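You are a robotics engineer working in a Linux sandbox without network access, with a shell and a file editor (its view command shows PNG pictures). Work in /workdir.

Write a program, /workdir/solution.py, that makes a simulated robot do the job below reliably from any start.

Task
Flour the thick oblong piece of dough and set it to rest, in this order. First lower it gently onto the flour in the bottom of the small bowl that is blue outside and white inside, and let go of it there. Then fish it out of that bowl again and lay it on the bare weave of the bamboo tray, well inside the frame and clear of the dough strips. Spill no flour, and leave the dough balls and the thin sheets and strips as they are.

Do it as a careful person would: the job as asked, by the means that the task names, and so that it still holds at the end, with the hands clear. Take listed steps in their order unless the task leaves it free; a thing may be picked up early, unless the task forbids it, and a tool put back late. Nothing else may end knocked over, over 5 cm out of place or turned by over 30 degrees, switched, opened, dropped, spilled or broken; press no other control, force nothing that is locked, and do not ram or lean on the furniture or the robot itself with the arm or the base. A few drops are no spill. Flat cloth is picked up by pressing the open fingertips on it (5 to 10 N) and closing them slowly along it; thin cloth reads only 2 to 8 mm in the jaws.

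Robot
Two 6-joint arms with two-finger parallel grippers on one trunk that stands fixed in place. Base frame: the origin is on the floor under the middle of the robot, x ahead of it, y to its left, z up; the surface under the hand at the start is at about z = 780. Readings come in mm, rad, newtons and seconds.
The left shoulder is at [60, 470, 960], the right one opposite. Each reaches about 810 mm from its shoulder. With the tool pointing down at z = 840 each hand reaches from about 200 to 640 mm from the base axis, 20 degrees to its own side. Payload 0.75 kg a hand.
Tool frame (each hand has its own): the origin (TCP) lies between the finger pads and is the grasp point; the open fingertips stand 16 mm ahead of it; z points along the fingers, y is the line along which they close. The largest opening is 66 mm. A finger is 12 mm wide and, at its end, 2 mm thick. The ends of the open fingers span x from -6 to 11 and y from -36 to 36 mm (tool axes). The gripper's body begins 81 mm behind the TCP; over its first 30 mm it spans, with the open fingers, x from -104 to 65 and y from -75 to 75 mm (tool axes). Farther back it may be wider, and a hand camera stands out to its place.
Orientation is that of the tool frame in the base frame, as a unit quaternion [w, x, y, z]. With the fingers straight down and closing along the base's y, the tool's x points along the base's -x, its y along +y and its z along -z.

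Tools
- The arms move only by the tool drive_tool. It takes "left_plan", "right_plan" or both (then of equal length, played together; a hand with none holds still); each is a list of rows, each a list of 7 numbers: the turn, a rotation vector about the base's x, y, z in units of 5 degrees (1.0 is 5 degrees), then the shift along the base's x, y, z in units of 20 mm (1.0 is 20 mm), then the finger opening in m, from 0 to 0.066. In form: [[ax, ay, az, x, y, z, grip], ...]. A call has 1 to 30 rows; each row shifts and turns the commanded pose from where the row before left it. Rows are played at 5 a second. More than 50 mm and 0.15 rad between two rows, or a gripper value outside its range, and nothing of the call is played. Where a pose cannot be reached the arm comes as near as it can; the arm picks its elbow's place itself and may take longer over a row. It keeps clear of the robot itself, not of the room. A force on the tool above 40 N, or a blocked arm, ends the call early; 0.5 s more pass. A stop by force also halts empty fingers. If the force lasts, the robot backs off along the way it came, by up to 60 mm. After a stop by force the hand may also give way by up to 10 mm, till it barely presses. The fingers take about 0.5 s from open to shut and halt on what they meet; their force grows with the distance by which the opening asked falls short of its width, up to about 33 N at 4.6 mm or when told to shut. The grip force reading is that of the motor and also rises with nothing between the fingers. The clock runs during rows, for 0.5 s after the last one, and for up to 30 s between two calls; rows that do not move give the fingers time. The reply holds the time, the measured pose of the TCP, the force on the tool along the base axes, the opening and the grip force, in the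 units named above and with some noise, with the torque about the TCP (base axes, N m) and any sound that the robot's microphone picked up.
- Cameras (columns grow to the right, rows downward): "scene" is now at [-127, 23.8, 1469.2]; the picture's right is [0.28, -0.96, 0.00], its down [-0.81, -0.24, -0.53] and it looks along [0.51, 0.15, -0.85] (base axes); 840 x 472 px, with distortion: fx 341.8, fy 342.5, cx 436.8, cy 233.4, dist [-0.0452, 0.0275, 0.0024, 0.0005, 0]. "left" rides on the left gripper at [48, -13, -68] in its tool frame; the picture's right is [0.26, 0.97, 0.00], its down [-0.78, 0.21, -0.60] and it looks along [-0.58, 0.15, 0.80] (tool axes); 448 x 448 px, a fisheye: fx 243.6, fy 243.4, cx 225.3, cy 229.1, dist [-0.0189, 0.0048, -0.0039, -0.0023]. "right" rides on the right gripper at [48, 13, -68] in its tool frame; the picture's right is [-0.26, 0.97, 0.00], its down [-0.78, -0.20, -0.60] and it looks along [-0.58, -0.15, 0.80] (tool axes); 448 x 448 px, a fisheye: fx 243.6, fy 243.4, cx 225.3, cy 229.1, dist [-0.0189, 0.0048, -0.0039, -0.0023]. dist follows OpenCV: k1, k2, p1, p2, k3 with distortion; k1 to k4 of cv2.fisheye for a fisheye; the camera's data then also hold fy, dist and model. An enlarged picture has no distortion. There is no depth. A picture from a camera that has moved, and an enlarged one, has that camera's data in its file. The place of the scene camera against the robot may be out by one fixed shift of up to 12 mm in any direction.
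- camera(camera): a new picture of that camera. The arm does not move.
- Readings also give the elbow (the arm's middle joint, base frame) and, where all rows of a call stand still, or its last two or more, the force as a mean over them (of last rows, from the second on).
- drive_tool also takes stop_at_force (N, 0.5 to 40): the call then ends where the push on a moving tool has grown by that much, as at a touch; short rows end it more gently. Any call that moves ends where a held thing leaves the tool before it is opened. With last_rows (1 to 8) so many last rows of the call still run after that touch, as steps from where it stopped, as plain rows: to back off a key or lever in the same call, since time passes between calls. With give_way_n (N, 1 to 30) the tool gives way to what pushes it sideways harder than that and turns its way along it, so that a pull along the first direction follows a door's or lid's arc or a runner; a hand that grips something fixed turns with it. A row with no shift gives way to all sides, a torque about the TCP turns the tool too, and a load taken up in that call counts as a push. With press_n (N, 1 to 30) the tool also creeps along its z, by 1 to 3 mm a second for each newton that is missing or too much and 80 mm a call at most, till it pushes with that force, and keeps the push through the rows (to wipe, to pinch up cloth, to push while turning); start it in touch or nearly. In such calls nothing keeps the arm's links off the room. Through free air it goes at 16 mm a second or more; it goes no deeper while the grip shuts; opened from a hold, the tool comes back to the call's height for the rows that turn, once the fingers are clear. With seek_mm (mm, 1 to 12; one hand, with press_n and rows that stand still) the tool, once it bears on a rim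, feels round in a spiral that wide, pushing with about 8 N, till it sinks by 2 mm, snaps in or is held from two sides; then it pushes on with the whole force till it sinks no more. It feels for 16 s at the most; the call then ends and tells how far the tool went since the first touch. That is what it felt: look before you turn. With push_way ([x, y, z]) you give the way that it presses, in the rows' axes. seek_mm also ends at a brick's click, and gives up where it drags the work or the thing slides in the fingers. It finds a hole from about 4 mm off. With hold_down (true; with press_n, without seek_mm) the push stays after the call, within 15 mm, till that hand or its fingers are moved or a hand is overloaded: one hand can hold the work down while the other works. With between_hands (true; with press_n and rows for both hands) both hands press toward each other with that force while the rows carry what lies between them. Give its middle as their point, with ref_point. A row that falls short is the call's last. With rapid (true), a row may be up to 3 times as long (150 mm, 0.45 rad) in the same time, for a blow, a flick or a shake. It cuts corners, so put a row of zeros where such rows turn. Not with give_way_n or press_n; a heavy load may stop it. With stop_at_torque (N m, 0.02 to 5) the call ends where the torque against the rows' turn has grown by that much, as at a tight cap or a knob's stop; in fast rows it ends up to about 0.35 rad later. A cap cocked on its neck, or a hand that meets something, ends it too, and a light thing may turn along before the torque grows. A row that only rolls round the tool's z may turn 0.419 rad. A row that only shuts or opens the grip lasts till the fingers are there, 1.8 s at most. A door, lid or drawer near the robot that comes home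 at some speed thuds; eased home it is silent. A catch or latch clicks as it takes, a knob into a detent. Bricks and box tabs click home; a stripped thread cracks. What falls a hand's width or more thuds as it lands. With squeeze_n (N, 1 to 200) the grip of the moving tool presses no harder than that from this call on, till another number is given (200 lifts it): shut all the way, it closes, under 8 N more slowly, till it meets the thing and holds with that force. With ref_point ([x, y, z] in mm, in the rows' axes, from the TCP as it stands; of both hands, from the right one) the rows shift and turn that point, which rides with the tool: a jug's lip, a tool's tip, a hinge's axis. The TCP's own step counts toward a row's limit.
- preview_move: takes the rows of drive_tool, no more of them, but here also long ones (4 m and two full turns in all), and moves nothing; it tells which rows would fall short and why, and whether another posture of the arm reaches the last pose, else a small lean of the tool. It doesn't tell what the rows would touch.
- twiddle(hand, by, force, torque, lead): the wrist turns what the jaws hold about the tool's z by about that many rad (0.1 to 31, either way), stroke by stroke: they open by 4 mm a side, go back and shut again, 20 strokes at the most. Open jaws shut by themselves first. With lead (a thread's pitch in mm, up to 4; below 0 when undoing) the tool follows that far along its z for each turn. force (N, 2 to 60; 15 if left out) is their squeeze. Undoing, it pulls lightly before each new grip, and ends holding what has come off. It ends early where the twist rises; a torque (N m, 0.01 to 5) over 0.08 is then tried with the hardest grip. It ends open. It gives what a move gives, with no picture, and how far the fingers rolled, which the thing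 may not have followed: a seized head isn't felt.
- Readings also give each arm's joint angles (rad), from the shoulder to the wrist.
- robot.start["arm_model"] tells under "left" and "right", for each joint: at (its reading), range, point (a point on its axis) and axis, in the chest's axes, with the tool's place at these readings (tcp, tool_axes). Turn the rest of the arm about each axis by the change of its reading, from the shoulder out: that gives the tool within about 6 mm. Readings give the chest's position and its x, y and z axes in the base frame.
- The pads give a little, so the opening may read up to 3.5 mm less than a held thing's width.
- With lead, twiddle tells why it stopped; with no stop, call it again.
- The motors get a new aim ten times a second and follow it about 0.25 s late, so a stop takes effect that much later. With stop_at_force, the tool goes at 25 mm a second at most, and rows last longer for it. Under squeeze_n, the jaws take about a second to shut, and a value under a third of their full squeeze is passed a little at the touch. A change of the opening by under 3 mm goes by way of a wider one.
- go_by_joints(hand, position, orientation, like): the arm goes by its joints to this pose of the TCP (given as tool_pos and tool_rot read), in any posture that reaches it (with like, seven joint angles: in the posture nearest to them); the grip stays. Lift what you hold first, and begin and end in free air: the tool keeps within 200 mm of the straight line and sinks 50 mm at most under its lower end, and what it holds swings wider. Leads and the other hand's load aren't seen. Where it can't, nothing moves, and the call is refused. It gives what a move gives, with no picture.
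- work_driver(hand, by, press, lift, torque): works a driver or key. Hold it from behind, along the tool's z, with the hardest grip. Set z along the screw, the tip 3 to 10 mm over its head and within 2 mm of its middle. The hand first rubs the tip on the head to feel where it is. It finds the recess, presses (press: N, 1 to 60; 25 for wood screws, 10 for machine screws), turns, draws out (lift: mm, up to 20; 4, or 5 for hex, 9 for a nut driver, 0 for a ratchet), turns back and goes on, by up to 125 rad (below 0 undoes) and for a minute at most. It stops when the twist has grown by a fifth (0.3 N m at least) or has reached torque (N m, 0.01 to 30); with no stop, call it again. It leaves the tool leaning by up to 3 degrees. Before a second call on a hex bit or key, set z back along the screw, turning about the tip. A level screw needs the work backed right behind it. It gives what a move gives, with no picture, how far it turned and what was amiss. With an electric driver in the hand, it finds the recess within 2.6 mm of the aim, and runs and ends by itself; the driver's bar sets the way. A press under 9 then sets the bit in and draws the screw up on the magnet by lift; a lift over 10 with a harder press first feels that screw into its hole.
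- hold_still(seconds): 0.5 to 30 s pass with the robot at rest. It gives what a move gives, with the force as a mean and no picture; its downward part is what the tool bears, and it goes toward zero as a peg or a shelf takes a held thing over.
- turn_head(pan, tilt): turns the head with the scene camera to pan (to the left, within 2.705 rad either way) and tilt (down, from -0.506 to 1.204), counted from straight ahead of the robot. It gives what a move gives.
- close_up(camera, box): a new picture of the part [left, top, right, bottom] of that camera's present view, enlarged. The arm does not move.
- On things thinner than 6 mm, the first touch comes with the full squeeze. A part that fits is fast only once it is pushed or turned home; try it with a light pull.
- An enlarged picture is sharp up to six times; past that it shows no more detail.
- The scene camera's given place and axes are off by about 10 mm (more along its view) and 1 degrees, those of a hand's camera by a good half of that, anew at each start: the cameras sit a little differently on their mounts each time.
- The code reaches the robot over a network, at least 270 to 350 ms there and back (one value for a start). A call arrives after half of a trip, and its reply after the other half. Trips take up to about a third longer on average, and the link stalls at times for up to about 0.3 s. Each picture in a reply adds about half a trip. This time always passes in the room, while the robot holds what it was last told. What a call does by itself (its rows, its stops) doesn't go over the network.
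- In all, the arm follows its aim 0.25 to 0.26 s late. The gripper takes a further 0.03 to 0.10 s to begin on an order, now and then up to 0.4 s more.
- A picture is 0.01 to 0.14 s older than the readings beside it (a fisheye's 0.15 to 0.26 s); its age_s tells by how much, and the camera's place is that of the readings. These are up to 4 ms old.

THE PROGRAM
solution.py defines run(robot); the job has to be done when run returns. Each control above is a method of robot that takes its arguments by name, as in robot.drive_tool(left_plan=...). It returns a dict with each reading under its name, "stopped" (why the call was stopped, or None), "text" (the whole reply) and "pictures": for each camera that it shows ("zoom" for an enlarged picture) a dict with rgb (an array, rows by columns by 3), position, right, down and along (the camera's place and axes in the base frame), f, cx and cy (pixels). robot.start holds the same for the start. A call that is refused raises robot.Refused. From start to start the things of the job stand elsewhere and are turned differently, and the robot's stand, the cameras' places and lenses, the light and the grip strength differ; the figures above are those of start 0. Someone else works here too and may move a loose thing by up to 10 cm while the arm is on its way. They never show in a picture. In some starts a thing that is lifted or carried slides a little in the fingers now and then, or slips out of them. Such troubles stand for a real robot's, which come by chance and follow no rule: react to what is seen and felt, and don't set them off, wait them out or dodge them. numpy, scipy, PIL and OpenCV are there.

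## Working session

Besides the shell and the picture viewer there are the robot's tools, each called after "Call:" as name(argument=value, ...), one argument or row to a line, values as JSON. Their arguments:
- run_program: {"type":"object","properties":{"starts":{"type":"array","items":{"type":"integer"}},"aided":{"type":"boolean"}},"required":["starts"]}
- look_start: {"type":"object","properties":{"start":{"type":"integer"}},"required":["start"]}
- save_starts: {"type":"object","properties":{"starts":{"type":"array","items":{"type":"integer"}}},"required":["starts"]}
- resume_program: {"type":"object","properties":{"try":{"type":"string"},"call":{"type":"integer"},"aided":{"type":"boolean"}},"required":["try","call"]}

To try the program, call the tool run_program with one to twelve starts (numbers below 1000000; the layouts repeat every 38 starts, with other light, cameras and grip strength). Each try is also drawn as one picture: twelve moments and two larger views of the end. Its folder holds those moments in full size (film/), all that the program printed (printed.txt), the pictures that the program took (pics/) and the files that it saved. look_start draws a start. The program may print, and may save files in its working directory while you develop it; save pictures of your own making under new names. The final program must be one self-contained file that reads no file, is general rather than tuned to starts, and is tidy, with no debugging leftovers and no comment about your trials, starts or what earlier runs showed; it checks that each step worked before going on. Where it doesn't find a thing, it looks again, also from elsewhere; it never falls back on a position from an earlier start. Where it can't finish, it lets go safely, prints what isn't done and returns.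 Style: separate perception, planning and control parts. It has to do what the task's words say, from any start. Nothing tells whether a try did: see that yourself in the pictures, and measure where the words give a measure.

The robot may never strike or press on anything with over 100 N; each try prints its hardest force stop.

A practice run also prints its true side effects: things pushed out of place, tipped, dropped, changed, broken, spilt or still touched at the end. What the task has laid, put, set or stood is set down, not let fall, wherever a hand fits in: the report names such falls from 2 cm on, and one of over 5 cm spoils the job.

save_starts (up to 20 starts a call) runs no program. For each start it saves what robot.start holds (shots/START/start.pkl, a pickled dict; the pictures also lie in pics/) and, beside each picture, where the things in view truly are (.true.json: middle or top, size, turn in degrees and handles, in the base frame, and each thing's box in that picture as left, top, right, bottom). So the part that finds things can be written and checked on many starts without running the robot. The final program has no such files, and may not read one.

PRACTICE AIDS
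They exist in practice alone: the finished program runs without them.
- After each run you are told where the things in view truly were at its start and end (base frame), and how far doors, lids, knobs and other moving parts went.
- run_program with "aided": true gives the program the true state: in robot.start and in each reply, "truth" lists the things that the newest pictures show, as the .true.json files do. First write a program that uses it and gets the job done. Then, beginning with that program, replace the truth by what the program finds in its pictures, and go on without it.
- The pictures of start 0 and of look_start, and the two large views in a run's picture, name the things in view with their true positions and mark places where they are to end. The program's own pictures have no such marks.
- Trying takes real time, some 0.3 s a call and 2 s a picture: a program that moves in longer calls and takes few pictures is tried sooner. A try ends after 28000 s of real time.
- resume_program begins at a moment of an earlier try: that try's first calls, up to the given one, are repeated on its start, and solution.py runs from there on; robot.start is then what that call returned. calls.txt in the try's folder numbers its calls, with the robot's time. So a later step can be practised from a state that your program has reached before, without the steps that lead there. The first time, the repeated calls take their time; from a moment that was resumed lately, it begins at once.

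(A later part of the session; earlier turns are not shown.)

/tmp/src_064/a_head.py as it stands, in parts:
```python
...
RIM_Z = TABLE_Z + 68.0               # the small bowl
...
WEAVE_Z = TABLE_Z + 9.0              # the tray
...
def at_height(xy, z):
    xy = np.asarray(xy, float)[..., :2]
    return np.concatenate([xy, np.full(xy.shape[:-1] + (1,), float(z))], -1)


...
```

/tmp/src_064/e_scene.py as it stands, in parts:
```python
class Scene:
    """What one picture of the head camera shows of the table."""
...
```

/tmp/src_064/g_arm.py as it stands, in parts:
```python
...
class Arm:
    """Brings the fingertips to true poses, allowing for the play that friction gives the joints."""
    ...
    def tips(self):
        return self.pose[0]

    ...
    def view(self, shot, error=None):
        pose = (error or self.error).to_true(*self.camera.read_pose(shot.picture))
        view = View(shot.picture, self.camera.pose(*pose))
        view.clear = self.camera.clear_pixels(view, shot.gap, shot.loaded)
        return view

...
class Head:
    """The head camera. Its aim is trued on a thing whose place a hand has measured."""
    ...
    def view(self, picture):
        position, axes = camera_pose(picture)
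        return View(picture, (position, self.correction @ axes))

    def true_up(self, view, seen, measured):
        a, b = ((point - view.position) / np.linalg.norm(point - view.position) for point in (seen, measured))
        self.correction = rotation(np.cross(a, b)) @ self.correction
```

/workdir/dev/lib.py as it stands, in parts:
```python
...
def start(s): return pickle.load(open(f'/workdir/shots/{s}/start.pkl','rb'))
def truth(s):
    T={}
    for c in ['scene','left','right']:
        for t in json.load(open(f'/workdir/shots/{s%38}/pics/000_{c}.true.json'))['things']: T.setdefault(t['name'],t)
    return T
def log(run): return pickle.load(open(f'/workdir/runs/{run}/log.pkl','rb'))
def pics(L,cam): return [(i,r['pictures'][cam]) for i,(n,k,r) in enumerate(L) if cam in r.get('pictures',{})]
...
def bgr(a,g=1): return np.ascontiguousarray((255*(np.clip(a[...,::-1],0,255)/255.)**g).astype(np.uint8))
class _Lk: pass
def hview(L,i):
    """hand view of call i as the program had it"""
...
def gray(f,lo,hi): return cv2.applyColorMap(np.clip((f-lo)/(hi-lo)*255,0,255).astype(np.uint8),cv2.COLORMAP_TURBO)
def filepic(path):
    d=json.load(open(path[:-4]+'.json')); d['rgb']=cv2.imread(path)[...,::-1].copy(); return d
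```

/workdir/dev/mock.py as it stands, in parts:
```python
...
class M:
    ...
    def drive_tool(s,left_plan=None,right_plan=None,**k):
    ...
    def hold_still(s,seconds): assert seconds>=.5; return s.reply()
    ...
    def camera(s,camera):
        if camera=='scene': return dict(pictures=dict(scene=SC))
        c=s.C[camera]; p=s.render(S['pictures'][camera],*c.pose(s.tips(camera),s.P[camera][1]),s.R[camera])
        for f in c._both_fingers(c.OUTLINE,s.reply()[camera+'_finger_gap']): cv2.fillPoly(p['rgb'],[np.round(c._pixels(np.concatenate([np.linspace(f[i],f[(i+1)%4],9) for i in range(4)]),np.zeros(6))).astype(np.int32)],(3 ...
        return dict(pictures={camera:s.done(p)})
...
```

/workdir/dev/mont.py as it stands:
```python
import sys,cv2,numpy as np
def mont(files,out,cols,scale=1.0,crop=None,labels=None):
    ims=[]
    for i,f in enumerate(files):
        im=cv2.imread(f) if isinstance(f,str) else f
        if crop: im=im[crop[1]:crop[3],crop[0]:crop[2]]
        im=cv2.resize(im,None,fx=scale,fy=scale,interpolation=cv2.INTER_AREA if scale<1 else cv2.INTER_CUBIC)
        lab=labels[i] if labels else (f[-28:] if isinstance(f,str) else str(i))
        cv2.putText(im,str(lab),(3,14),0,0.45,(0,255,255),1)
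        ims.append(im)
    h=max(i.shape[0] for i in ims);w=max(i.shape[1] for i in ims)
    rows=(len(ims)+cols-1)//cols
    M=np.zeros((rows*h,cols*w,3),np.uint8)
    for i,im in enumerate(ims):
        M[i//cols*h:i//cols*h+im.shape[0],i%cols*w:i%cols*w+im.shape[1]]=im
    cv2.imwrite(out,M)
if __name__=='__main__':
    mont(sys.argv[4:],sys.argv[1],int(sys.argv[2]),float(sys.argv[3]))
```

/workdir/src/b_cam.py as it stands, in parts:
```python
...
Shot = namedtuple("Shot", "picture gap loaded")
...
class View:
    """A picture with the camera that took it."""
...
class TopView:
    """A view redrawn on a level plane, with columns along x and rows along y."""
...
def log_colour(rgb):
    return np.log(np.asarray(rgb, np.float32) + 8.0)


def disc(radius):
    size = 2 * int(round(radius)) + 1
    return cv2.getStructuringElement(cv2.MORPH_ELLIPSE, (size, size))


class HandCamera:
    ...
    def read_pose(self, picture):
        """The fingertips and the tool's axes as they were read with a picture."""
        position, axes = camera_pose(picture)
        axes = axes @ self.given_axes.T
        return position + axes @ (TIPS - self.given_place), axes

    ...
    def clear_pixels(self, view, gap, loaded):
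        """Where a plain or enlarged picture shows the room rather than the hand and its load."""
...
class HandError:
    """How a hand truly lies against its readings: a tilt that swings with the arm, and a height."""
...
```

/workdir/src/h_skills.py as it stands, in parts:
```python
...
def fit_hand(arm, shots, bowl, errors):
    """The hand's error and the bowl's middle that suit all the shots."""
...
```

View /tmp/m.png

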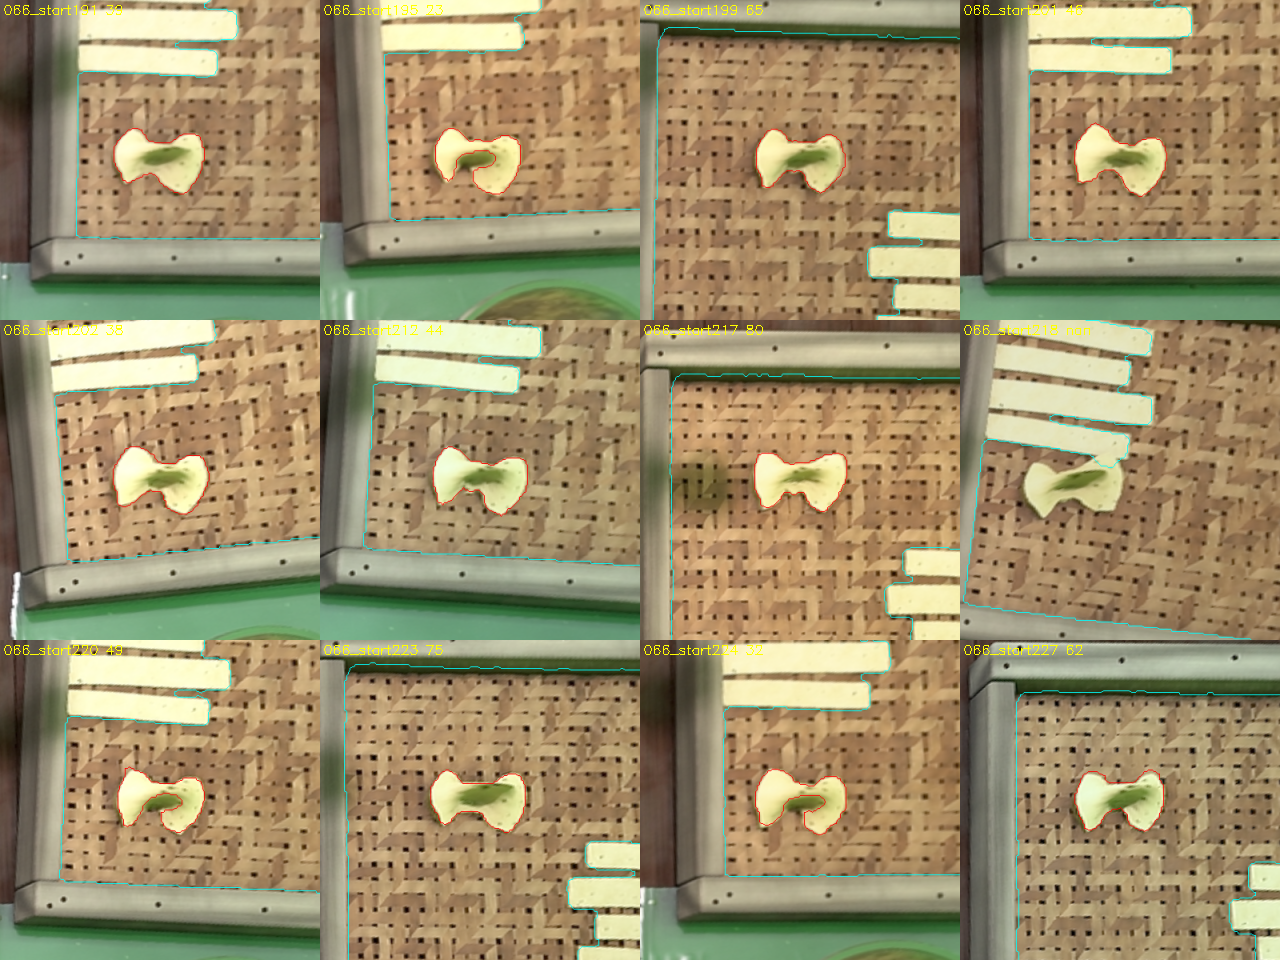

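```bash
cd /workdir/dev && cat > rp.py <<'E'
from lib import *
import os
def fake_arm(d,side):
    s=int(d.split('start')[-1]); S=start(s); lk=_Lk(); lk.readings=S; return Arm(lk,side)
from lib import _Lk
for d in sys.argv[1:]:
    P=sorted(glob.glob(d+'/pics/*.png'))[3:]
    heads=[p for p in P if 'zoom' in p and cv2.imread(p).shape[1]>800 and json.load(open(p[:-4]+'.json'))['position'][2]>1300]
    sc=Scene(View(filepic(heads[0]))); T=truth(int(d.split('start')[-1]))
    tb=np.array(T['cereal bowl']['centre'][:2]); tt=np.array(T['bamboo tray']['centre'][:2])
    mid=lambda sc:np.array(cv2.minAreaRect(np.float32(sc.weave))[0])
    print(d[-12:],'head bowl err',sc.bowl-tb,'tray err',mid(sc)-tt)
    for side in('right','left'):
        a=fake_arm(d,side); ps=[p for p in P if side in p][:4]
        shots=[Shot(filepic(p),g,False) for p,g in zip(ps,(44,22,66,36))]
        guesses=[HandError(a.shoulder,(r,p,0.,0.)) for r in (0,-4,4) for p in (0,-4,4,-8,8)]
        e,b=fit_hand(a,shots,sc.bowl,guesses)
        h=Head(None); h.true_up(sc.view,at_height(sc.bowl,RIM_Z),at_height(b,RIM_Z)); s2=Scene(h.view(filepic(heads[0])))
        print('  ',side,'tilt',np.degrees(e.tilt),'lift %.1f'%e.lift[2],'bowl err',b-tb,'trued tray err',mid(s2)-tt)
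E
ls ../shots | tr '\n' ' '
```

```text
0 1 10 11 12 13 14 15 16 17 18 19 2 20 21 22 23 24 25 26 27 28 29 3 30 31 32 33 34 35 36 37 38 39 4 5 6 7 8 9 
```

Call:
save_starts(
  starts=[191,195,199,201,202,212,217,218,220,223,224,227,163],
)

```text
shots/191: start.pkl, pics/000_scene.true.json, pics/000_right.true.json, pics/000_left.true.json
shots/195: start.pkl, pics/000_scene.true.json, pics/000_right.true.json, pics/000_left.true.json
shots/199: start.pkl, pics/000_scene.true.json, pics/000_right.true.json, pics/000_left.true.json
shots/201: start.pkl, pics/000_scene.true.json, pics/000_right.true.json, pics/000_left.true.json
shots/202: start.pkl, pics/000_scene.true.json, pics/000_right.true.json, pics/000_left.true.json
shots/212: start.pkl, pics/000_scene.true.json, pics/000_right.true.json, pics/000_left.true.json
shots/217: start.pkl, pics/000_scene.true.json, pics/000_right.true.json, pics/000_left.true.json
shots/218: start.pkl, pics/000_scene.true.json, pics/000_right.true.json, pics/000_left.true.json
shots/220: start.pkl, pics/000_scene.true.json, pics/000_right.true.json, pics/000_left.true.json
shots/223: start.pkl, pics/000_scene.true.json, pics/000_right.true.json, pics/000_left.true.json
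shots/224: start.pkl, pics/000_scene.true.json, pics/000_right.true.json, pics/000_left.true.json
shots/227: start.pkl, pics/000_scene.true.json, pics/000_right.true.json, pics/000_left.true.json
shots/163: start.pkl, pics/000_scene.true.json, pics/000_right.true.json, pics/000_left.true.json
```

```bash
cd /workdir/dev && sed -i 's/^from lib import \*/from lib import *\nnp.set_printoptions(precision=1)/' rp.py && for d in ../runs/066_* ../runs/065_start163; do (python rp.py $d > /tmp/rp_$(basename $d).txt 2>&1 &) ; done; sleep 100; cat /tmp/rp_0*.txt | cut -c1-140; nproc
```

```text
2
```

```bash
for i in $(seq 55); do pgrep -f rp.py >/dev/null || break; sleep 10; done; cat /tmp/rp_0*.txt | cut -c1-140
```

```text
065_start163 head bowl err [6.3 1.1] tray err [24.1 12. ]
   right tilt [-0.8  2.4 -1.2] lift 0.9 bowl err [-3.  11.1] trued tray err [ 8.  23.7]
   left tilt [ 2.8 -0.5  0.6] lift -0.5 bowl err [ 0.9 -0. ] trued tray err [13.2  7.8]
066_start191 head bowl err [5.  5.8] tray err [ 6.2 14.9]
   right tilt [ 1.6  0.9 -3.3] lift -0.2 bowl err [0.3 7.5] trued tray err [-4.  13.6]
   left tilt [-2.6 -0.5  3.7] lift 0.2 bowl err [ 4.7 -2.3] trued tray err [ 1.8 -0.3]
066_start195 head bowl err [-4.8 12.4] tray err [ 7.7 18.4]
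   right tilt [ 3.8 -2.7 -5. ] lift 0.8 bowl err [ 8. -1.] trued tray err [31.8  4. ]
   left tilt [-0.4  2.1  1. ] lift 2.5 bowl err [-2. -8.] trued tray err [  9.7 -15. ]
066_start199 head bowl err [-25.5   1.2] tray err [-26.2   1.4]
   right tilt [ 1.7  1.5 -2. ] lift -0.7 bowl err [-1.2 10.2] trued tray err [24.2 25.1]
   left tilt [ 3.9 -0.9  0.1] lift -1.6 bowl err [ 0.7 -0.8] trued tray err [25.3  7.6]
066_start201 head bowl err [ 1.9 16.7] tray err [10. 36.]
   right tilt [-0.3  3.6 -1.4] lift 1.9 bowl err [-3.2 13.4] trued tray err [-1. 28.]
   left tilt [ 2.5 -0.7  0.9] lift -1.6 bowl err [ 0.5 -0.9] trued tray err [4.6 6.8]
066_start202 head bowl err [26.1 14.6] tray err [46.4 32.7]
   right tilt [-3.8 -1.3 -1.8] lift -1.9 bowl err [ 0.7 -0.3] trued tray err [-2.8 -4.7]
   left tilt [-0.1 -1.7 -4.5] lift -0.9 bowl err [5.3 3. ] trued tray err [5.5 3.3]
066_start212 head bowl err [ 4.4 -1.5] tray err [20.3 10.8]
   right tilt [-2.2 -1.1  4.2] lift 1.2 bowl err [ 3.1 -1.3] trued tray err [17.5  9.8]
   left tilt [ 0.6  0.9 -1.5] lift -0.2 bowl err [ 0.6 -2.8] trued tray err [11.9  6.4]
066_start217 head bowl err [-19.2 -10.9] tray err [-26. -10.]
   right tilt [ 4.5 -0.2  2.1] lift -0.4 bowl err [-0.5  7.7] trued tray err [14. 25.]
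   left tilt [ 2.2  0.3 -6.9] lift -0.5 bowl err [ 1.1 -3.7] trued tray err [13.  8.]
066_start218 head bowl err [ -0.3 -13. ] tray err [13.3 -0.7]
   right tilt [ 4.9 -2.9 -4.7] lift 3.8 bowl err [ 9.5 -5.4] trued tray err [31.9 18.4]
   left tilt [-0.9 -4.  -1.7] lift -2.1 bowl err [7.6 7.1] trued tray err [33.7 38.5]
066_start220 head bowl err [-2.7 -1.1] tray err [-2.  11.2]
   right tilt [ 0.  -2.3 -0.1] lift 0.7 bowl err [ 5.4 -1.7] trued tray err [11.5 14.7]
   left tilt [-0.6 -1.   4.4] lift 1.1 bowl err [4.4 0.9] trued tray err [10.2 18.3]
066_start223 head bowl err [-0.6 -8.7] tray err [-1. -6.]
   right tilt [-0.8 -0.3  1.3] lift 1.8 bowl err [2.7 0.4] trued tray err [ 7. 10.]
   left tilt [-1.5 -0.1  1.8] lift 2.9 bowl err [ 4.5 -2.7] trued tray err [10.  4.]
066_start224 head bowl err [21.9  2.6] tray err [40. 22.]
   right tilt [ 3.   0.6 -1.4] lift 2.9 bowl err [2.7 7.1] trued tray err [ 5. 22.]
   left tilt [ 3.5  2.3 -4.2] lift 0.2 bowl err [-2.4 -6.8] trued tray err [-7. -2.]
066_start227 head bowl err [-32.5   0.8] tray err [-37.   4.]
   right tilt [-3.5 -0.5 -0.5] lift -4.7 bowl err [2.  4.4] trued tray err [29.7 25.1]
   left tilt [-1.8 -0.4  3.3] lift 1.3 bowl err [ 4.2 -1.7] trued tray err [33. 16.]
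```

```bash
cd /workdir/dev && cat > mkpairs.py <<'E'
from lib import *
from lib import _Lk
pairs=[]
def pack(name,v,hp):
    pairs.append((name,dict(v.__dict__),hp))
for d,names,hp in (('../runs/065_start163',['128_left','131_left','133_left','169_left'],'074_zoom'),('../runs/066_start218',['159_left'],'117_zoom')):
    S=start(int(d.split('start')[-1])); lk=_Lk(); lk.readings=S; a=Arm(lk,'left')
    P=sorted(glob.glob(d+'/pics/*_left.png'))[1:5]; hp=filepic(f'{d}/pics/{hp}.png'); sc=Scene(View(hp))
    guesses=[HandError(a.shoulder,(r,p,0.,0.)) for r in (0,-4,4) for p in (0,-4,4,-8,8)]
    a.error,b=fit_hand(a,[Shot(filepic(p),g,False) for p,g in zip(P,(44,22,66,36))],sc.bowl,guesses)
    for n in names:
        p=filepic(f'{d}/pics/{n}.png'); v=a.view(Shot(p,66,False)); v.clear=v.clear&a.view(Shot(p,7,True)).clear
        v.tips=a.camera.read_pose(p)[0]; pack(d[-3:]+n,v,hp)
for d in sorted(glob.glob('../runs/062*')):
    L=log(d.split('/')[-1]); hp=pics(L,'zoom')[0][1]
    lk=_Lk(); lk.readings=L[0][2]; a=Arm(lk,'left')
    for i,p in pics(L,'left')[1:]:
        t=a.camera.read_pose(p)[0]
        if t[0]>560 and t[2]>860:
            v=hview(L,i); a.camera.error=p['dbg']['mount']; v.clear=v.clear&a.camera.clear_pixels(v,7,True); v.tips=t; pack(d[-7:]+f'_{i}',v,hp)
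pickle.dump(pairs,open('/tmp/pairs.pkl','wb')); print([(p[0],p[1]['tips'].round()) for p in pairs])
E
python mkpairs.py
cat > mt.py <<'E'
from lib import *
pairs=pickle.load(open('/tmp/pairs.pkl','rb'))
def pat(top,s=1.3):
    g=log_colour(top.rgb[...,0]); f=cv2.GaussianBlur(g,(0,0),s)-cv2.GaussianBlur(g,(0,0),2.5*s)
    return np.tanh(f/0.05)*ndimage.binary_erosion(top.seen,iterations=4)
ims=[];labs=[]
for name,vd,hp in pairs:
    v=View.__new__(View); v.__dict__=vd; hv=View(hp); c=v.tips[:2]
    W=TopView(hv,c,260.,WEAVE_Z,2.); N=TopView(v,c,120.,WEAVE_Z,2.)
    w,n=pat(W).astype(np.float32),pat(N).astype(np.float32)
    res=[]
    for ang in np.arange(-8,8.1,2):
        r=cv2.warpAffine(n,cv2.getRotationMatrix2D((60,60),ang,1),n.shape)
        res.append((cv2.matchTemplate(w,r,cv2.TM_CCORR)/np.sum(r*r),ang))
    R,ang=max(res,key=lambda x:x[0].max()); k=np.unravel_index(R.argmax(),R.shape)
    A=np.max([x[0] for x in res],0); A[max(0,k[0]-7):k[0]+8,max(0,k[1]-7):k[1]+8]=0
    print(name,'shift',np.array(k[::-1])*2-140,'ang',ang,'peak %.2f second %.2f'%(R.max(),A.max()))
    if len(ims)<12: ims+=[cv2.resize(bgr(W.rgb),(330,330)),cv2.resize(bgr(N.rgb*(0.3+0.7*N.seen[...,None])),(330,330)),cv2.resize(gray(n,-1,1),(330,330)),cv2.resize(gray(R,-.1,.6),(330,330))]; labs+=[name]*4
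mont(ims,'/tmp/m.png',4,0.9,labels=labs)
E
python mt.py
```

```text
[('163128_left', array([650., 394., 890.])), ('163131_left', array([645., 373., 872.])), ('163133_left', array([642., 370., 829.])), ('163169_left', array([632., 385., 872.])), ('218159_left', array([622., 422., 894.])), ('start22_88', array([659., 411., 889.])), ('start22_90', array([633., 396., 877.]))]
163128_left shift [8 2] ang 0.0 peak 0.66 second 0.52
163131_left shift [8 2] ang 0.0 peak 0.65 second 0.52
163133_left shift [8 2] ang 0.0 peak 0.68 second 0.58
163169_left shift [8 0] ang 2.0 peak 0.59 second 0.48
218159_left shift [ -4 -14] ang -2.0 peak 0.67 second 0.54
start22_88 shift [-20  -2] ang 0.0 peak 0.80 second 0.61
start22_90 shift [-18  -2] ang 0.0 peak 0.72 second 0.64
```

View /tmp/m.png

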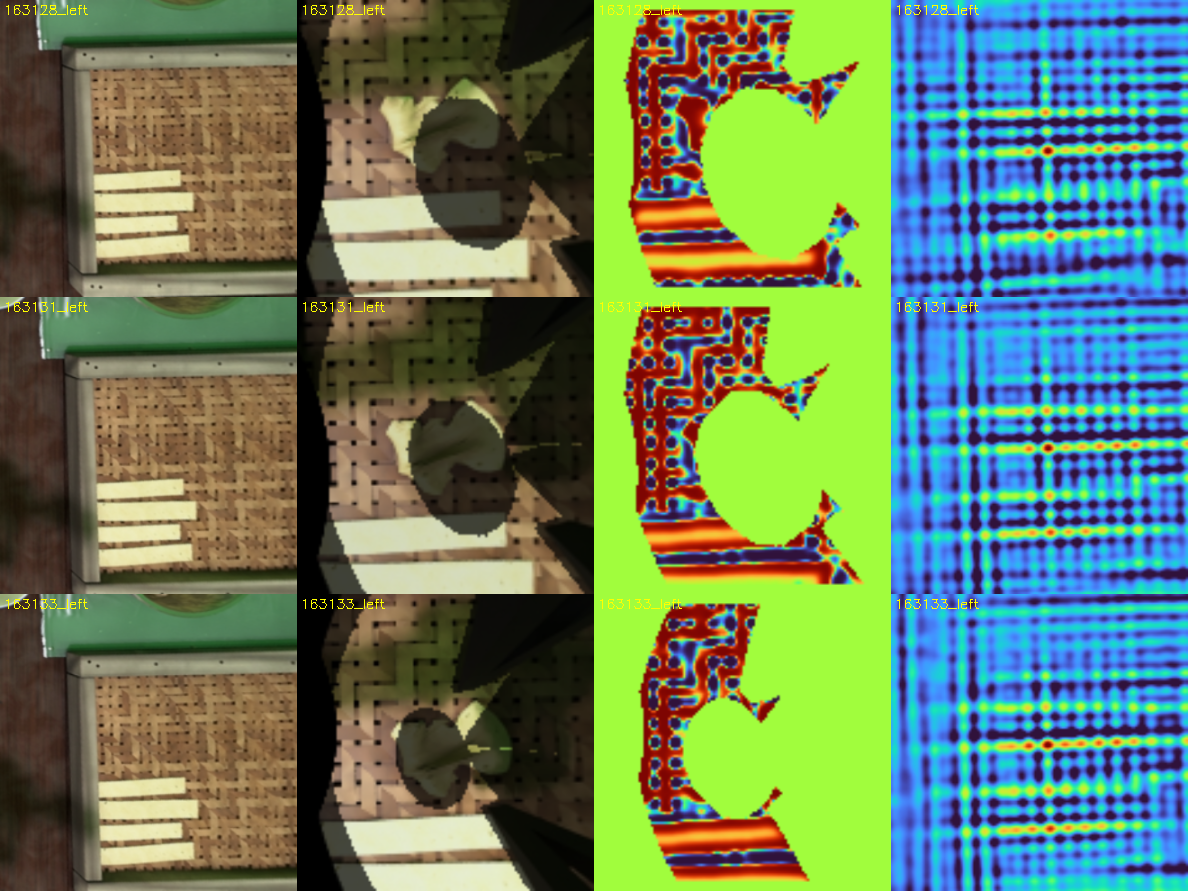

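```bash
cd /workdir/dev && cat > mt.py <<'E'
from lib import *
pairs=pickle.load(open('/tmp/pairs.pkl','rb'))
def mk(close,s,k,t,ch=0):
    def pat(top):
        g=log_colour(top.rgb[...,ch]); g=cv2.GaussianBlur(g,(0,0),0.7)
        if close: g=cv2.medianBlur(g,5) if close=='m' else cv2.morphologyEx(g,cv2.MORPH_CLOSE,disc(close))
        f=cv2.GaussianBlur(g,(0,0),s)-cv2.GaussianBlur(g,(0,0),k*s)
        return (np.tanh(f/t)*ndimage.binary_erosion(top.seen,iterations=3)).astype(np.float32)
    return pat
T=[]
for name,vd,hp in pairs:
    v=View.__new__(View); v.__dict__=vd; hv=View(hp); c=v.tips[:2]
    if v.tips[2]>860: T.append((TopView(hv,c,200.,WEAVE_Z,2.),TopView(v,c,130.,WEAVE_Z,2.)))
for par in [(0,1.3,2.5,.05),(0,.7,2.5,.05),(0,.7,6,.05),(0,.7,6,.2),(2,.7,5,.03),(2,.7,3,.02),(2,1,6,.05),(3,.7,5,.03),('m',.7,5,.03),('m',1,6,.05),(0,3,2.5,.03)]:
  pat=mk(*par); out=[]
  for nostrip in(0,1):
    o=[]
    for W,N in T:
        w,n=pat(W),pat(N)
        if nostrip: n=n*~ndimage.binary_dilation(N.rgb[...,1]>190,iterations=6)
        res=[]
        for ang in np.arange(-6,6.1,1.5):
            r=cv2.warpAffine(n,cv2.getRotationMatrix2D((65,65),ang,1),n.shape)
            res.append((cv2.matchTemplate(w,r,cv2.TM_CCORR)/np.sum(r*r),ang))
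        R,ang=max(res,key=lambda x:x[0].max()); k=np.unravel_index(R.argmax(),R.shape)
        A=np.max([x[0] for x in res],0); A[max(0,k[0]-5):k[0]+6,max(0,k[1]-5):k[1]+6]=0
        s=np.array(k[::-1])*2-70; o.append('%d,%d:%.2f/%.1f'%(*s,R.max(),R.max()/A.max()))
    out.append(' '.join(o))
  print(par,out[0]); print('        ',out[1])
E
python mt.py
```

```text
(0, 1.3, 2.5, 0.05) 10,2:0.65/1.4 10,2:0.64/1.4 8,0:0.61/1.3 -4,-14:0.66/1.3 -20,-2:0.73/1.3 -18,-2:0.74/1.2
         8,0:0.64/1.4 10,0:0.58/1.2 6,0:0.59/1.1 -4,-14:0.56/1.0 -18,-2:0.64/1.1 -18,-2:0.57/1.2
(0, 0.7, 2.5, 0.05) 8,2:0.54/1.3 8,2:0.51/1.3 8,0:0.52/1.2 -4,-14:0.57/1.3 -20,-2:0.73/1.4 -18,-2:0.71/1.2
         8,0:0.59/1.3 8,0:0.54/1.2 8,0:0.55/1.2 -4,-14:0.52/1.0 -20,-2:0.65/1.1 -18,-2:0.57/1.3
(0, 0.7, 6, 0.05) 10,2:0.66/1.4 10,2:0.65/1.4 8,0:0.64/1.3 -4,-14:0.68/1.3 -20,-2:0.74/1.3 -18,-2:0.75/1.2
         8,0:0.64/1.4 10,0:0.59/1.3 6,0:0.60/1.2 -4,-14:0.56/1.0 -18,-2:0.63/1.1 -18,-2:0.58/1.3
(0, 0.7, 6, 0.2) 8,2:0.58/1.4 8,2:0.56/1.4 8,0:0.48/1.3 -4,-14:0.52/1.3 -20,-2:0.67/1.3 -18,-2:0.65/1.1
         8,0:0.54/1.3 8,0:0.47/1.2 8,0:0.45/1.1 4,50:0.44/1.0 -18,-2:0.56/1.1 -22,-38:0.46/1.0
(2, 0.7, 5, 0.03) 10,2:0.66/1.7 10,2:0.62/1.6 8,2:0.57/1.4 -4,-14:0.60/1.4 -20,-2:0.72/1.5 -18,-2:0.70/1.4
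         8,0:0.60/1.4 10,0:0.51/1.6 6,0:0.50/1.3 -6,-14:0.48/1.1 -18,-2:0.60/1.4 -18,-2:0.49/1.1
(2, 0.7, 3, 0.02) 10,2:0.63/1.6 8,2:0.58/1.7 8,2:0.55/1.5 -4,-14:0.61/1.4 -20,-2:0.69/1.6 -18,-2:0.68/1.4
         6,0:0.64/1.6 8,0:0.54/1.5 6,0:0.57/1.3 -6,-14:0.54/1.2 -18,-2:0.59/1.3 -18,-2:0.49/1.3
(2, 1, 6, 0.05) 10,2:0.62/1.3 10,4:0.60/1.3 8,2:0.51/1.1 -4,-12:0.56/1.1 -20,-2:0.71/1.3 -20,-2:0.63/1.3
         10,0:0.47/1.2 10,0:0.41/1.2 -14,-52:0.42/1.1 -32,-48:0.56/1.5 -18,0:0.55/1.2 -66,-38:0.52/1.4
(3, 0.7, 5, 0.03) 10,2:0.58/1.9 10,2:0.57/1.7 8,0:0.48/1.6 -4,-14:0.49/1.3 -20,-2:0.68/1.6 -18,-2:0.62/1.4
         8,0:0.55/1.4 8,0:0.48/1.6 8,0:0.44/1.2 -4,-14:0.42/1.0 -18,-2:0.56/1.5 -66,-38:0.50/1.1
('m', 0.7, 5, 0.03) 10,2:0.68/1.6 10,2:0.65/1.5 8,2:0.62/1.4 -4,-14:0.64/1.4 -20,-2:0.73/1.5 -18,-2:0.74/1.3
         8,0:0.62/1.4 10,0:0.55/1.4 8,0:0.54/1.2 -4,-14:0.51/1.1 -18,-2:0.62/1.3 -18,-2:0.54/1.3
('m', 1, 6, 0.05) 10,2:0.64/1.4 10,4:0.63/1.4 8,2:0.53/1.1 -4,-12:0.56/1.0 -20,-2:0.71/1.3 -18,-2:0.64/1.2
         10,0:0.49/1.2 10,0:0.44/1.2 -14,-54:0.42/1.0 -30,-48:0.56/1.5 -18,0:0.56/1.2 -66,-38:0.48/1.2
(0, 3, 2.5, 0.03) -24,42:0.52/1.0 -28,-34:0.51/1.0 -16,-40:0.45/1.0 -32,-50:0.53/1.1 -22,0:0.62/1.1 -20,-2:0.46/1.1
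         -30,52:0.47/1.2 -30,-40:0.38/1.0 -14,-48:0.48/1.0 -34,-48:0.52/1.3 -18,2:0.49/1.0 -66,-44:0.52/1.4
```

```bash
cd /workdir/dev && sed -i 's/; v.clear=v.clear&a.view(Shot(p,7,True)).clear//; s/v.clear=v.clear&a.camera.clear_pixels(v,7,True); //' mkpairs.py && python mkpairs.py >/dev/null && sed -i 's/c,200\./c,230./; s/c,130\./c,160./; s/(65,65)/(80,80)/; s/^for par in .*/for par in [(0,1.3,2.5,.05),(0,1,2,.02),(2,.7,3,.02),(2,1,2.5,.02),(2,1,2,.01),(3,1,2.5,.02)]:/' mt.py && python mt.py
```

```text
(0, 1.3, 2.5, 0.05) 10,4:0.59/1.6 10,4:0.59/1.6 10,2:0.57/1.5 -2,-14:0.57/1.4 -20,-2:0.69/1.5 -18,-2:0.65/1.6
         10,2:0.55/1.4 10,2:0.56/1.4 8,0:0.51/1.3 -2,-14:0.53/1.1 -20,-2:0.69/1.4 -18,-2:0.67/1.4
(0, 1, 2, 0.02) 10,2:0.55/1.5 10,4:0.56/1.5 10,2:0.52/1.4 -2,-14:0.56/1.3 -20,-2:0.72/1.5 -18,-2:0.67/1.5
         10,2:0.54/1.4 10,2:0.55/1.4 8,0:0.51/1.3 -2,-16:0.56/1.2 -20,-2:0.73/1.5 -18,-2:0.71/1.4
(2, 0.7, 3, 0.02) 10,4:0.60/1.9 10,4:0.57/1.8 10,2:0.52/1.7 -2,-14:0.52/1.7 -20,-2:0.63/1.8 -18,-2:0.58/1.9
         10,2:0.57/1.8 10,2:0.53/1.7 10,2:0.46/1.5 -2,-14:0.50/1.3 -20,-2:0.63/1.6 -18,-2:0.59/1.5
(2, 1, 2.5, 0.02) 10,4:0.62/1.8 10,4:0.59/1.8 10,2:0.53/1.6 -2,-14:0.53/1.7 -20,-2:0.63/1.8 -18,-2:0.57/1.9
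         10,2:0.58/1.8 10,2:0.54/1.6 10,2:0.46/1.5 -2,-14:0.49/1.3 -20,-2:0.62/1.6 -18,-2:0.59/1.5
(2, 1, 2, 0.01) 10,4:0.60/1.9 10,4:0.58/1.8 10,2:0.52/1.7 -2,-14:0.53/1.7 -20,-2:0.63/1.8 -18,-2:0.58/1.9
         10,2:0.58/1.9 10,2:0.54/1.7 10,2:0.47/1.5 -2,-14:0.51/1.4 -20,-2:0.63/1.6 -18,-2:0.60/1.6
(3, 1, 2.5, 0.02) 10,4:0.57/2.1 10,4:0.53/1.9 10,2:0.46/1.7 -2,-14:0.47/1.8 -20,-2:0.56/2.1 -18,-2:0.49/2.0
         10,2:0.57/2.0 10,2:0.49/1.6 10,2:0.43/1.5 -2,-14:0.46/1.2 -20,-2:0.56/1.6 -18,-2:0.53/1.5
```

```bash
cd /workdir/runs && ls 066_start223/film && python - <<'E'
import sys; sys.path.insert(0,'/workdir/dev')
from mont import mont
import cv2
fs=['223/041_right','223/097_left','223/114_left','223/132_zoom','218/066_zoom','218/088_right','218/124_zoom','218/159_left']
ims=[cv2.resize(cv2.imread('066_start'+f.replace('/','/pics/')+'.png'),(448,448)) for f in fs]
mont(ims,'/tmp/m.png',4,0.75,labels=fs)
E
```

```text
00_0s.png
01_14s.png
02_33s.png
03_51s.png
04_71s.png
05_90s.png
06_107s.png
07_136s.png
08_168s.png
09_198s.png
10_221s.png
11_259s.png
```

View /tmp/m.png

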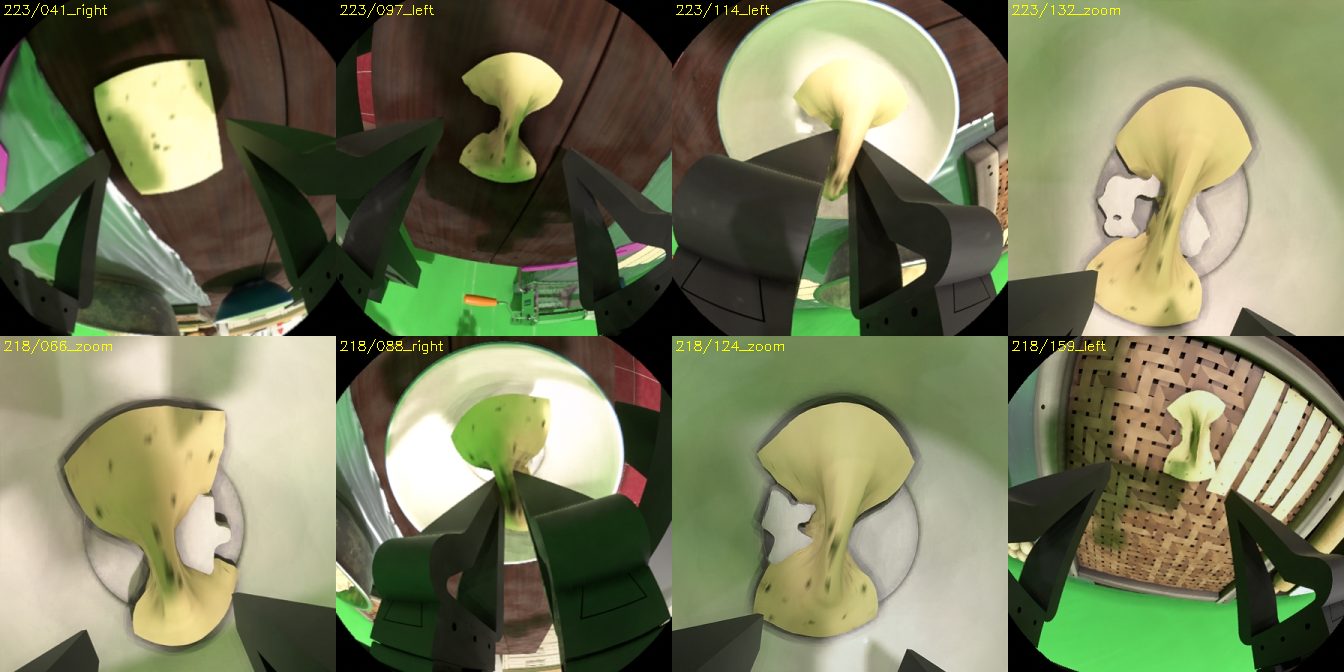

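```bash
cd /workdir && cp solution.py /tmp/final_066.py && cp -r src /tmp/src_066 && cat > solution.py <<'E'
def run(robot):
    r=robot.start
    if 'left_tool_pos' in r: print({k:r[k] for k in('left_tool_pos','left_finger_gap','left_finger_force','right_finger_gap')})
    r=robot.hold_still(seconds=2.0)
    print({k:r[k] for k in('left_tool_pos','left_finger_gap','left_finger_force')})
    robot.camera(camera='left')
E
```

```text
(no output)
```

Call:
resume_program(
  try="066_start223",
  call=114,
)

```text
start 223: the program ran to its end; ended at 218 s after 2 calls; force stops 0; side effects: none; picture: runs/068_start223/film.png
truly, at the start (base frame, mm): flattened dough piece middle [427.0, -215.0, 784.0]; cereal bowl middle [364.0, 120.0, 814.0], turned -69.0 degrees; bamboo tray middle [730.0, 422.0, 796.0], turned -90.0 degrees; floury dough bowl middle [608.0, 58.0, 827.0], turned -90.0 degrees; dough lump middle [616.0, 74.0, 827.0]; purple spatula middle [522.0, -296.0, 784.0], turned -151.0 degrees
truly, at the end (base frame, mm): flattened dough piece middle [366.0, 116.0, 804.0]; cereal bowl middle [364.0, 120.0, 814.0], turned -69.0 degrees; bamboo tray middle [730.0, 422.0, 796.0], turned -90.0 degrees; floury dough bowl middle [608.0, 58.0, 827.0], turned -90.0 degrees; dough lump middle [616.0, 74.0, 827.0]; pasta machine crank middle [503.0, -495.0, 871.0], turned to -0.0 degrees (shut 0.0, open 360.0); left wide noodle roller middle [563.0, -600.0, 887.0], turned to 0.0 degrees (shut 0.0, open 360.0); right wide noodle roller middle [562.0, -617.0, 887.0], turned to 0.0 degrees (shut 0.0, open 360.0); plain roller middle [566.0, -548.0, 880.0], turned to -0.0 degrees (shut 0.0, open 360.0); left fine noodle roller middle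 [561.0, -635.0, 887.0], turned to 0.0 degrees (shut 0.0, open 360.0); right fine noodle roller middle [560.0, -652.0, 887.0], turned to 0.0 degrees (shut 0.0, open 360.0); thickness dial middle [668.0, -536.0, 880.0], turned to 45.0 degrees (shut 0.0, open 270.0); purple spatula middle [522.0, -296.0, 784.0], turned -151.0 degrees; dough ball middle [811.0, 57.0, 797.0]
truly, parts that move: pasta machine crank turns from 0 (shut) to 360 (open) degrees: -0 at the start, -0 to -0 on the way, -0 at the end; right wide noodle roller turns from 0 (shut) to 360 (open) degrees: 0 at the start, 0 to 0 on the way, 0 at the end; right fine noodle roller turns from 0 (shut) to 360 (open) degrees: 0 at the start, 0 to 0 on the way, 0 at the end; thickness dial turns from 0 (shut) to 270 (open) degrees: 45 at the start, 45 to 45 on the way, 45 at the end; left wide noodle roller turns from 0 (shut) to 360 (open) degrees: 0 at the start, 0 to 0 on the way, 0 at the end; plain roller turns from 0 (shut) to 360 (open) degrees: -0 at the start, -0 to -0 on the way, -0 at the end; left fine noodle roller turns from 0 (shut) to 360 (open) degrees: 0 at the start, 0 to 0 on the way, 0 at the end
{'left_tool_pos': [367.1, 115.7, 817.6], 'left_finger_gap': 38.6, 'left_finger_force': 0.0, 'right_finger_gap': 65.8}
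{'left_tool_pos': [366.6, 116.0, 816.8], 'left_finger_gap': 38.6, 'left_finger_force': 0.0}
```

Call:
resume_program(
  try="066_start223",
  call=116,
)

```text
start 223: the program ran to its end; ended at 223 s after 2 calls; force stops 0; side effects: dough piece is still touched; something was spilt; picture: runs/069_start223/film.png
truly, at the start (base frame, mm): flattened dough piece middle [427.0, -215.0, 784.0]; cereal bowl middle [364.0, 120.0, 814.0], turned -69.0 degrees; bamboo tray middle [730.0, 422.0, 796.0], turned -90.0 degrees; floury dough bowl middle [608.0, 58.0, 827.0], turned -90.0 degrees; dough lump middle [616.0, 74.0, 827.0]; purple spatula middle [522.0, -296.0, 784.0], turned -151.0 degrees
truly, at the end (base frame, mm): flattened dough piece middle [368.0, 113.0, 806.0]; cereal bowl middle [364.0, 120.0, 814.0], turned -69.0 degrees; bamboo tray middle [730.0, 422.0, 796.0], turned -90.0 degrees; floury dough bowl middle [608.0, 58.0, 827.0], turned -90.0 degrees; dough lump middle [616.0, 74.0, 827.0]; pasta machine crank middle [503.0, -495.0, 871.0], turned to -0.0 degrees (shut 0.0, open 360.0); left wide noodle roller middle [563.0, -600.0, 887.0], turned to 0.0 degrees (shut 0.0, open 360.0); right wide noodle roller middle [562.0, -617.0, 887.0], turned to 0.0 degrees (shut 0.0, open 360.0); plain roller middle [566.0, -548.0, 880.0], turned to -0.0 degrees (shut 0.0, open 360.0); left fine noodle roller middle [561.0, -635.0, 887.0], turned to 0.0 degrees (shut 0.0, open 360.0); right fine noodle roller middle [560.0, -652.0, 887.0], turned to 0.0 degrees (shut 0.0, open 360.0); thickness dial middle [668.0, -536.0, 880.0], turned to 45.0 degrees (shut 0.0, open 270.0); purple spatula middle [522.0, -296.0, 784.0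], turned -151.0 degrees; dough ball middle [811.0, 57.0, 797.0]
truly, parts that move: pasta machine crank turns from 0 (shut) to 360 (open) degrees: -0 at the start, -0 to -0 on the way, -0 at the end; left wide noodle roller turns from 0 (shut) to 360 (open) degrees: 0 at the start, 0 to 0 on the way, 0 at the end; right wide noodle roller turns from 0 (shut) to 360 (open) degrees: 0 at the start, 0 to 0 on the way, 0 at the end; plain roller turns from 0 (shut) to 360 (open) degrees: -0 at the start, -0 to -0 on the way, -0 at the end; left fine noodle roller turns from 0 (shut) to 360 (open) degrees: 0 at the start, 0 to 0 on the way, 0 at the end; right fine noodle roller turns from 0 (shut) to 360 (open) degrees: 0 at the start, 0 to 0 on the way, 0 at the end; thickness dial turns from 0 (shut) to 270 (open) degrees: 45 at the start, 45 to 45 on the way, 45 at the end
{'left_tool_pos': [367.7, 114.5, 824.1], 'left_finger_gap': 3.2, 'left_finger_force': 13.1, 'right_finger_gap': 65.8}
{'left_tool_pos': [368.4, 113.8, 825.9], 'left_finger_gap': 6.3, 'left_finger_force': 0.6}
```

```bash
cd /workdir && cat > dev/jx.py <<'E'
import sys
open('/workdir/solution.py','w').write('''
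def run(robot):
    side=%r
    def show(t,r): print(t,r[side+'_tool_pos'][2],r[side+'_finger_gap'],r[side+'_finger_force'],'t',r['t'],(r['stopped'] or '')[:30])
    def j(gs,sq=None,dz=0):
        k={} if sq is None else dict(squeeze_n=sq)
        show(f'j{gs[-1]}',robot.drive_tool(**{side+'_plan':[[0,0,0,0,0,dz/20/len(gs),g/1000] for g in gs]},**k))
    def h(s=1): show('h',robot.hold_still(seconds=s))
    %s
'''%(sys.argv[1],sys.argv[2]))
E
python dev/jx.py left 'j([33.8,29.6,25.4,21.2,17],200);j([13.5]);j([10]);j([6.5]);h();j([6.5]*4,dz=16);j([6.5]*6,dz=40);h(3);h(5);robot.camera(camera="left")'
```

```text
(no output)
```

Call:
resume_program(
  try="066_start223",
  call=114,
)

```text
start 223: the program ran to its end; ended at 237 s after 10 calls; force stops 0; side effects: dough piece is still touched; picture: runs/070_start223/film.png
truly, at the start (base frame, mm): flattened dough piece middle [427.0, -215.0, 784.0]; cereal bowl middle [364.0, 120.0, 814.0], turned -69.0 degrees; bamboo tray middle [730.0, 422.0, 796.0], turned -90.0 degrees; floury dough bowl middle [608.0, 58.0, 827.0], turned -90.0 degrees; dough lump middle [616.0, 74.0, 827.0]; purple spatula middle [522.0, -296.0, 784.0], turned -151.0 degrees
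truly, at the end (base frame, mm): flattened dough piece middle [363.0, 119.0, 839.0]; cereal bowl middle [364.0, 120.0, 814.0], turned -69.0 degrees; bamboo tray middle [730.0, 422.0, 796.0], turned -90.0 degrees; floury dough bowl middle [608.0, 58.0, 827.0], turned -90.0 degrees; dough lump middle [616.0, 74.0, 827.0]; pasta machine crank middle [503.0, -495.0, 871.0], turned to -0.0 degrees (shut 0.0, open 360.0); left wide noodle roller middle [563.0, -600.0, 887.0], turned to 0.0 degrees (shut 0.0, open 360.0); right wide noodle roller middle [562.0, -617.0, 887.0], turned to 0.0 degrees (shut 0.0, open 360.0); plain roller middle [566.0, -548.0, 880.0], turned to -0.0 degrees (shut 0.0, open 360.0); left fine noodle roller middle [561.0, -635.0, 887.0], turned to 0.0 degrees (shut 0.0, open 360.0); right fine noodle roller middle [560.0, -652.0, 887.0], turned to 0.0 degrees (shut 0.0, open 360.0); thickness dial middle [668.0, -536.0, 880.0], turned to 45.0 degrees (shut 0.0, open 270.0); purple spatula middle [522.0, -296.0, 784.0], turned -151.0 degrees
truly, parts that move: pasta machine crank turns from 0 (shut) to 360 (open) degrees: -0 at the start, -0 to -0 on the way, -0 at the end; left wide noodle roller turns from 0 (shut) to 360 (open) degrees: 0 at the start, 0 to 0 on the way, 0 at the end; right wide noodle roller turns from 0 (shut) to 360 (open) degrees: 0 at the start, 0 to 0 on the way, 0 at the end; plain roller turns from 0 (shut) to 360 (open) degrees: -0 at the start, -0 to -0 on the way, -0 at the end; left fine noodle roller turns from 0 (shut) to 360 (open) degrees: 0 at the start, 0 to 0 on the way, 0 at the end; right fine noodle roller turns from 0 (shut) to 360 (open) degrees: 0 at the start, 0 to 0 on the way, 0 at the end; thickness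 dial turns from 0 (shut) to 270 (open) degrees: 45 at the start, 45 to 45 on the way, 45 at the end
j17 815.6 17.4 0.0 t 217.0 
j13.5 815.2 13.4 0.0 t 218.5 
j10 814.1 10.6 0.1 t 220.0 
j6.5 813.9 6.4 0.7 t 221.2 
h 813.6 6.4 0.5 t 223.1 
j6.5 814.1 6.4 1.2 t 224.7 
j6.5 848.7 6.4 0.3 t 226.7 
h 850.4 6.4 0.7 t 230.6 
h 852.9 6.4 0.7 t 236.4
```

```bash
cd /workdir && python - <<'E'
import pickle
for s in (129,111,107,106):
    L=pickle.load(open(f'runs/064_start{s}/log.pkl','rb'))
    print(s,[i-1 for i,(n,k,r) in enumerate(L) if 'left_plan' in k and abs(k['left_plan'][-1][6]-.017)<1e-4])
E
awk '{printf "%s:%s%s ", $1,$2,($4=="drive_tool"?"":"_"$4)}' runs/066_start199/calls.txt | cut -c760-1200; 
python - <<'E'
s=open('/workdir/dev/jx.py').read()
s=s.replace("        show(f'j{gs[-1]}',robot.drive_tool(**{side+'_plan':[[0,0,0,0,0,dz/20/len(gs),g/1000] for g in gs]},**k))","        r=robot.drive_tool(**{side+'_plan':[[0,0,0,0,0,dz/20/len(gs),g/1000] for g in gs]},**k); show(f'j{gs[-1]}',r); return r[side+'_finger_force']")
open('/workdir/dev/jx.py','w').write(s)
E
python dev/jx.py left 'j([33.8,29.6,25.4,21.2,17],200);g=next(g for g in (13.3,9.7,6.1) if j([g])>1 or g<7);j([g]*5,dz=28);g-=3.3;j([g],2);h();j([g]*6,dz=40);h(3)'
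```

```text
129 [75]
111 [71]
107 [75]
106 [75]
p 72:140.2 73:140.5_camera 74:141.0_close_up 75:142.9 76:144.8 77:146.1 78:147.2 79:148.4 80:149.4 81:152.3 82:153.9 83:156.6 84:157.9_hold_still 85:159.3_hold_still 86:161.1 87:162.5_hold_still 88:165.3 89:167.0 90:171.0 91:171.4_close_up 92:176.3 93:176.6_camera 94:177.2_close_up 95:178.8 96:179.3_camera 97:179.9_close_up 98:181.9 99:183.7 100:184.9 101:186.2 102:187.3 103:188.6 104:189.6 105:192.0 106:194.2 107:196.3 108:197.7 109:200
```

Call:
resume_program(
  try="064_start129",
  call=75,
)

```text
start 129: the program ran to its end; ended at 145 s after 9 calls; force stops 0; side effects: dough piece is still touched; picture: runs/071_start129/film.png
truly, at the start (base frame, mm): flattened dough piece middle [477.0, -215.0, 784.0]; cereal bowl middle [392.0, -64.0, 814.0], turned 149.0 degrees; bamboo tray middle [783.0, 412.0, 796.0], turned -89.0 degrees; purple spatula middle [572.0, -296.0, 784.0], turned -151.0 degrees
truly, at the end (base frame, mm): flattened dough piece middle [390.0, -63.0, 848.0]; cereal bowl middle [392.0, -64.0, 814.0], turned 149.0 degrees; bamboo tray middle [783.0, 412.0, 796.0], turned -89.0 degrees; floury dough bowl middle [658.0, 58.0, 827.0], turned -90.0 degrees; purple spatula middle [572.0, -296.0, 784.0], turned -151.0 degrees; dough lump middle [666.0, 74.0, 827.0]; pasta machine crank middle [553.0, -495.0, 871.0], turned to -0.0 degrees (shut 0.0, open 360.0); left wide noodle roller middle [613.0, -599.0, 887.0], turned to 0.0 degrees (shut 0.0, open 360.0); right wide noodle roller middle [612.0, -616.0, 887.0], turned to 0.0 degrees (shut 0.0, open 360.0); plain roller middle [616.0, -548.0, 880.0], turned to -0.0 degrees (shut 0.0, open 360.0); left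 fine noodle roller middle [611.0, -635.0, 887.0], turned to 0.0 degrees (shut 0.0, open 360.0); right fine noodle roller middle [610.0, -652.0, 887.0], turned to 0.0 degrees (shut 0.0, open 360.0); dough sheet middle [726.0, -285.0, 782.0]
truly, parts that move: pasta machine crank turns from 0 (shut) to 360 (open) degrees: -0 at the start, -0 to -0 on the way, -0 at the end; left wide noodle roller turns from 0 (shut) to 360 (open) degrees: 0 at the start, 0 to 0 on the way, 0 at the end; right wide noodle roller turns from 0 (shut) to 360 (open) degrees: 0 at the start, 0 to 0 on the way, 0 at the end; plain roller turns from 0 (shut) to 360 (open) degrees: -0 at the start, -0 to -0 on the way, -0 at the end; left fine noodle roller turns from 0 (shut) to 360 (open) degrees: 0 at the start, 0 to 0 on the way, 0 at the end; right fine noodle roller turns from 0 (shut) to 360 (open) degrees: 0 at the start, 0 to 0 on the way, 0 at the end; thickness dial turns from 0 (shut) to 270 (open) degrees: 45 at the start, 45 to 45 on the way, 45 at the end
j17 816.0 17.4 0.0 t 129.1 
j13.3 815.9 13.9 0.0 t 130.8 
j9.7 815.1 9.4 0.5 t 132.6 
j6.1 815.2 5.8 1.9 t 134.3 
j6.1 826.8 5.8 1.5 t 136.1 
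j2.8 827.3 5.9 1.8 t 137.1 
h 828.1 5.9 1.4 t 138.9 
j2.8 863.4 5.9 1.4 t 141.0 
h 864.7 5.9 1.5 t 144.7
```

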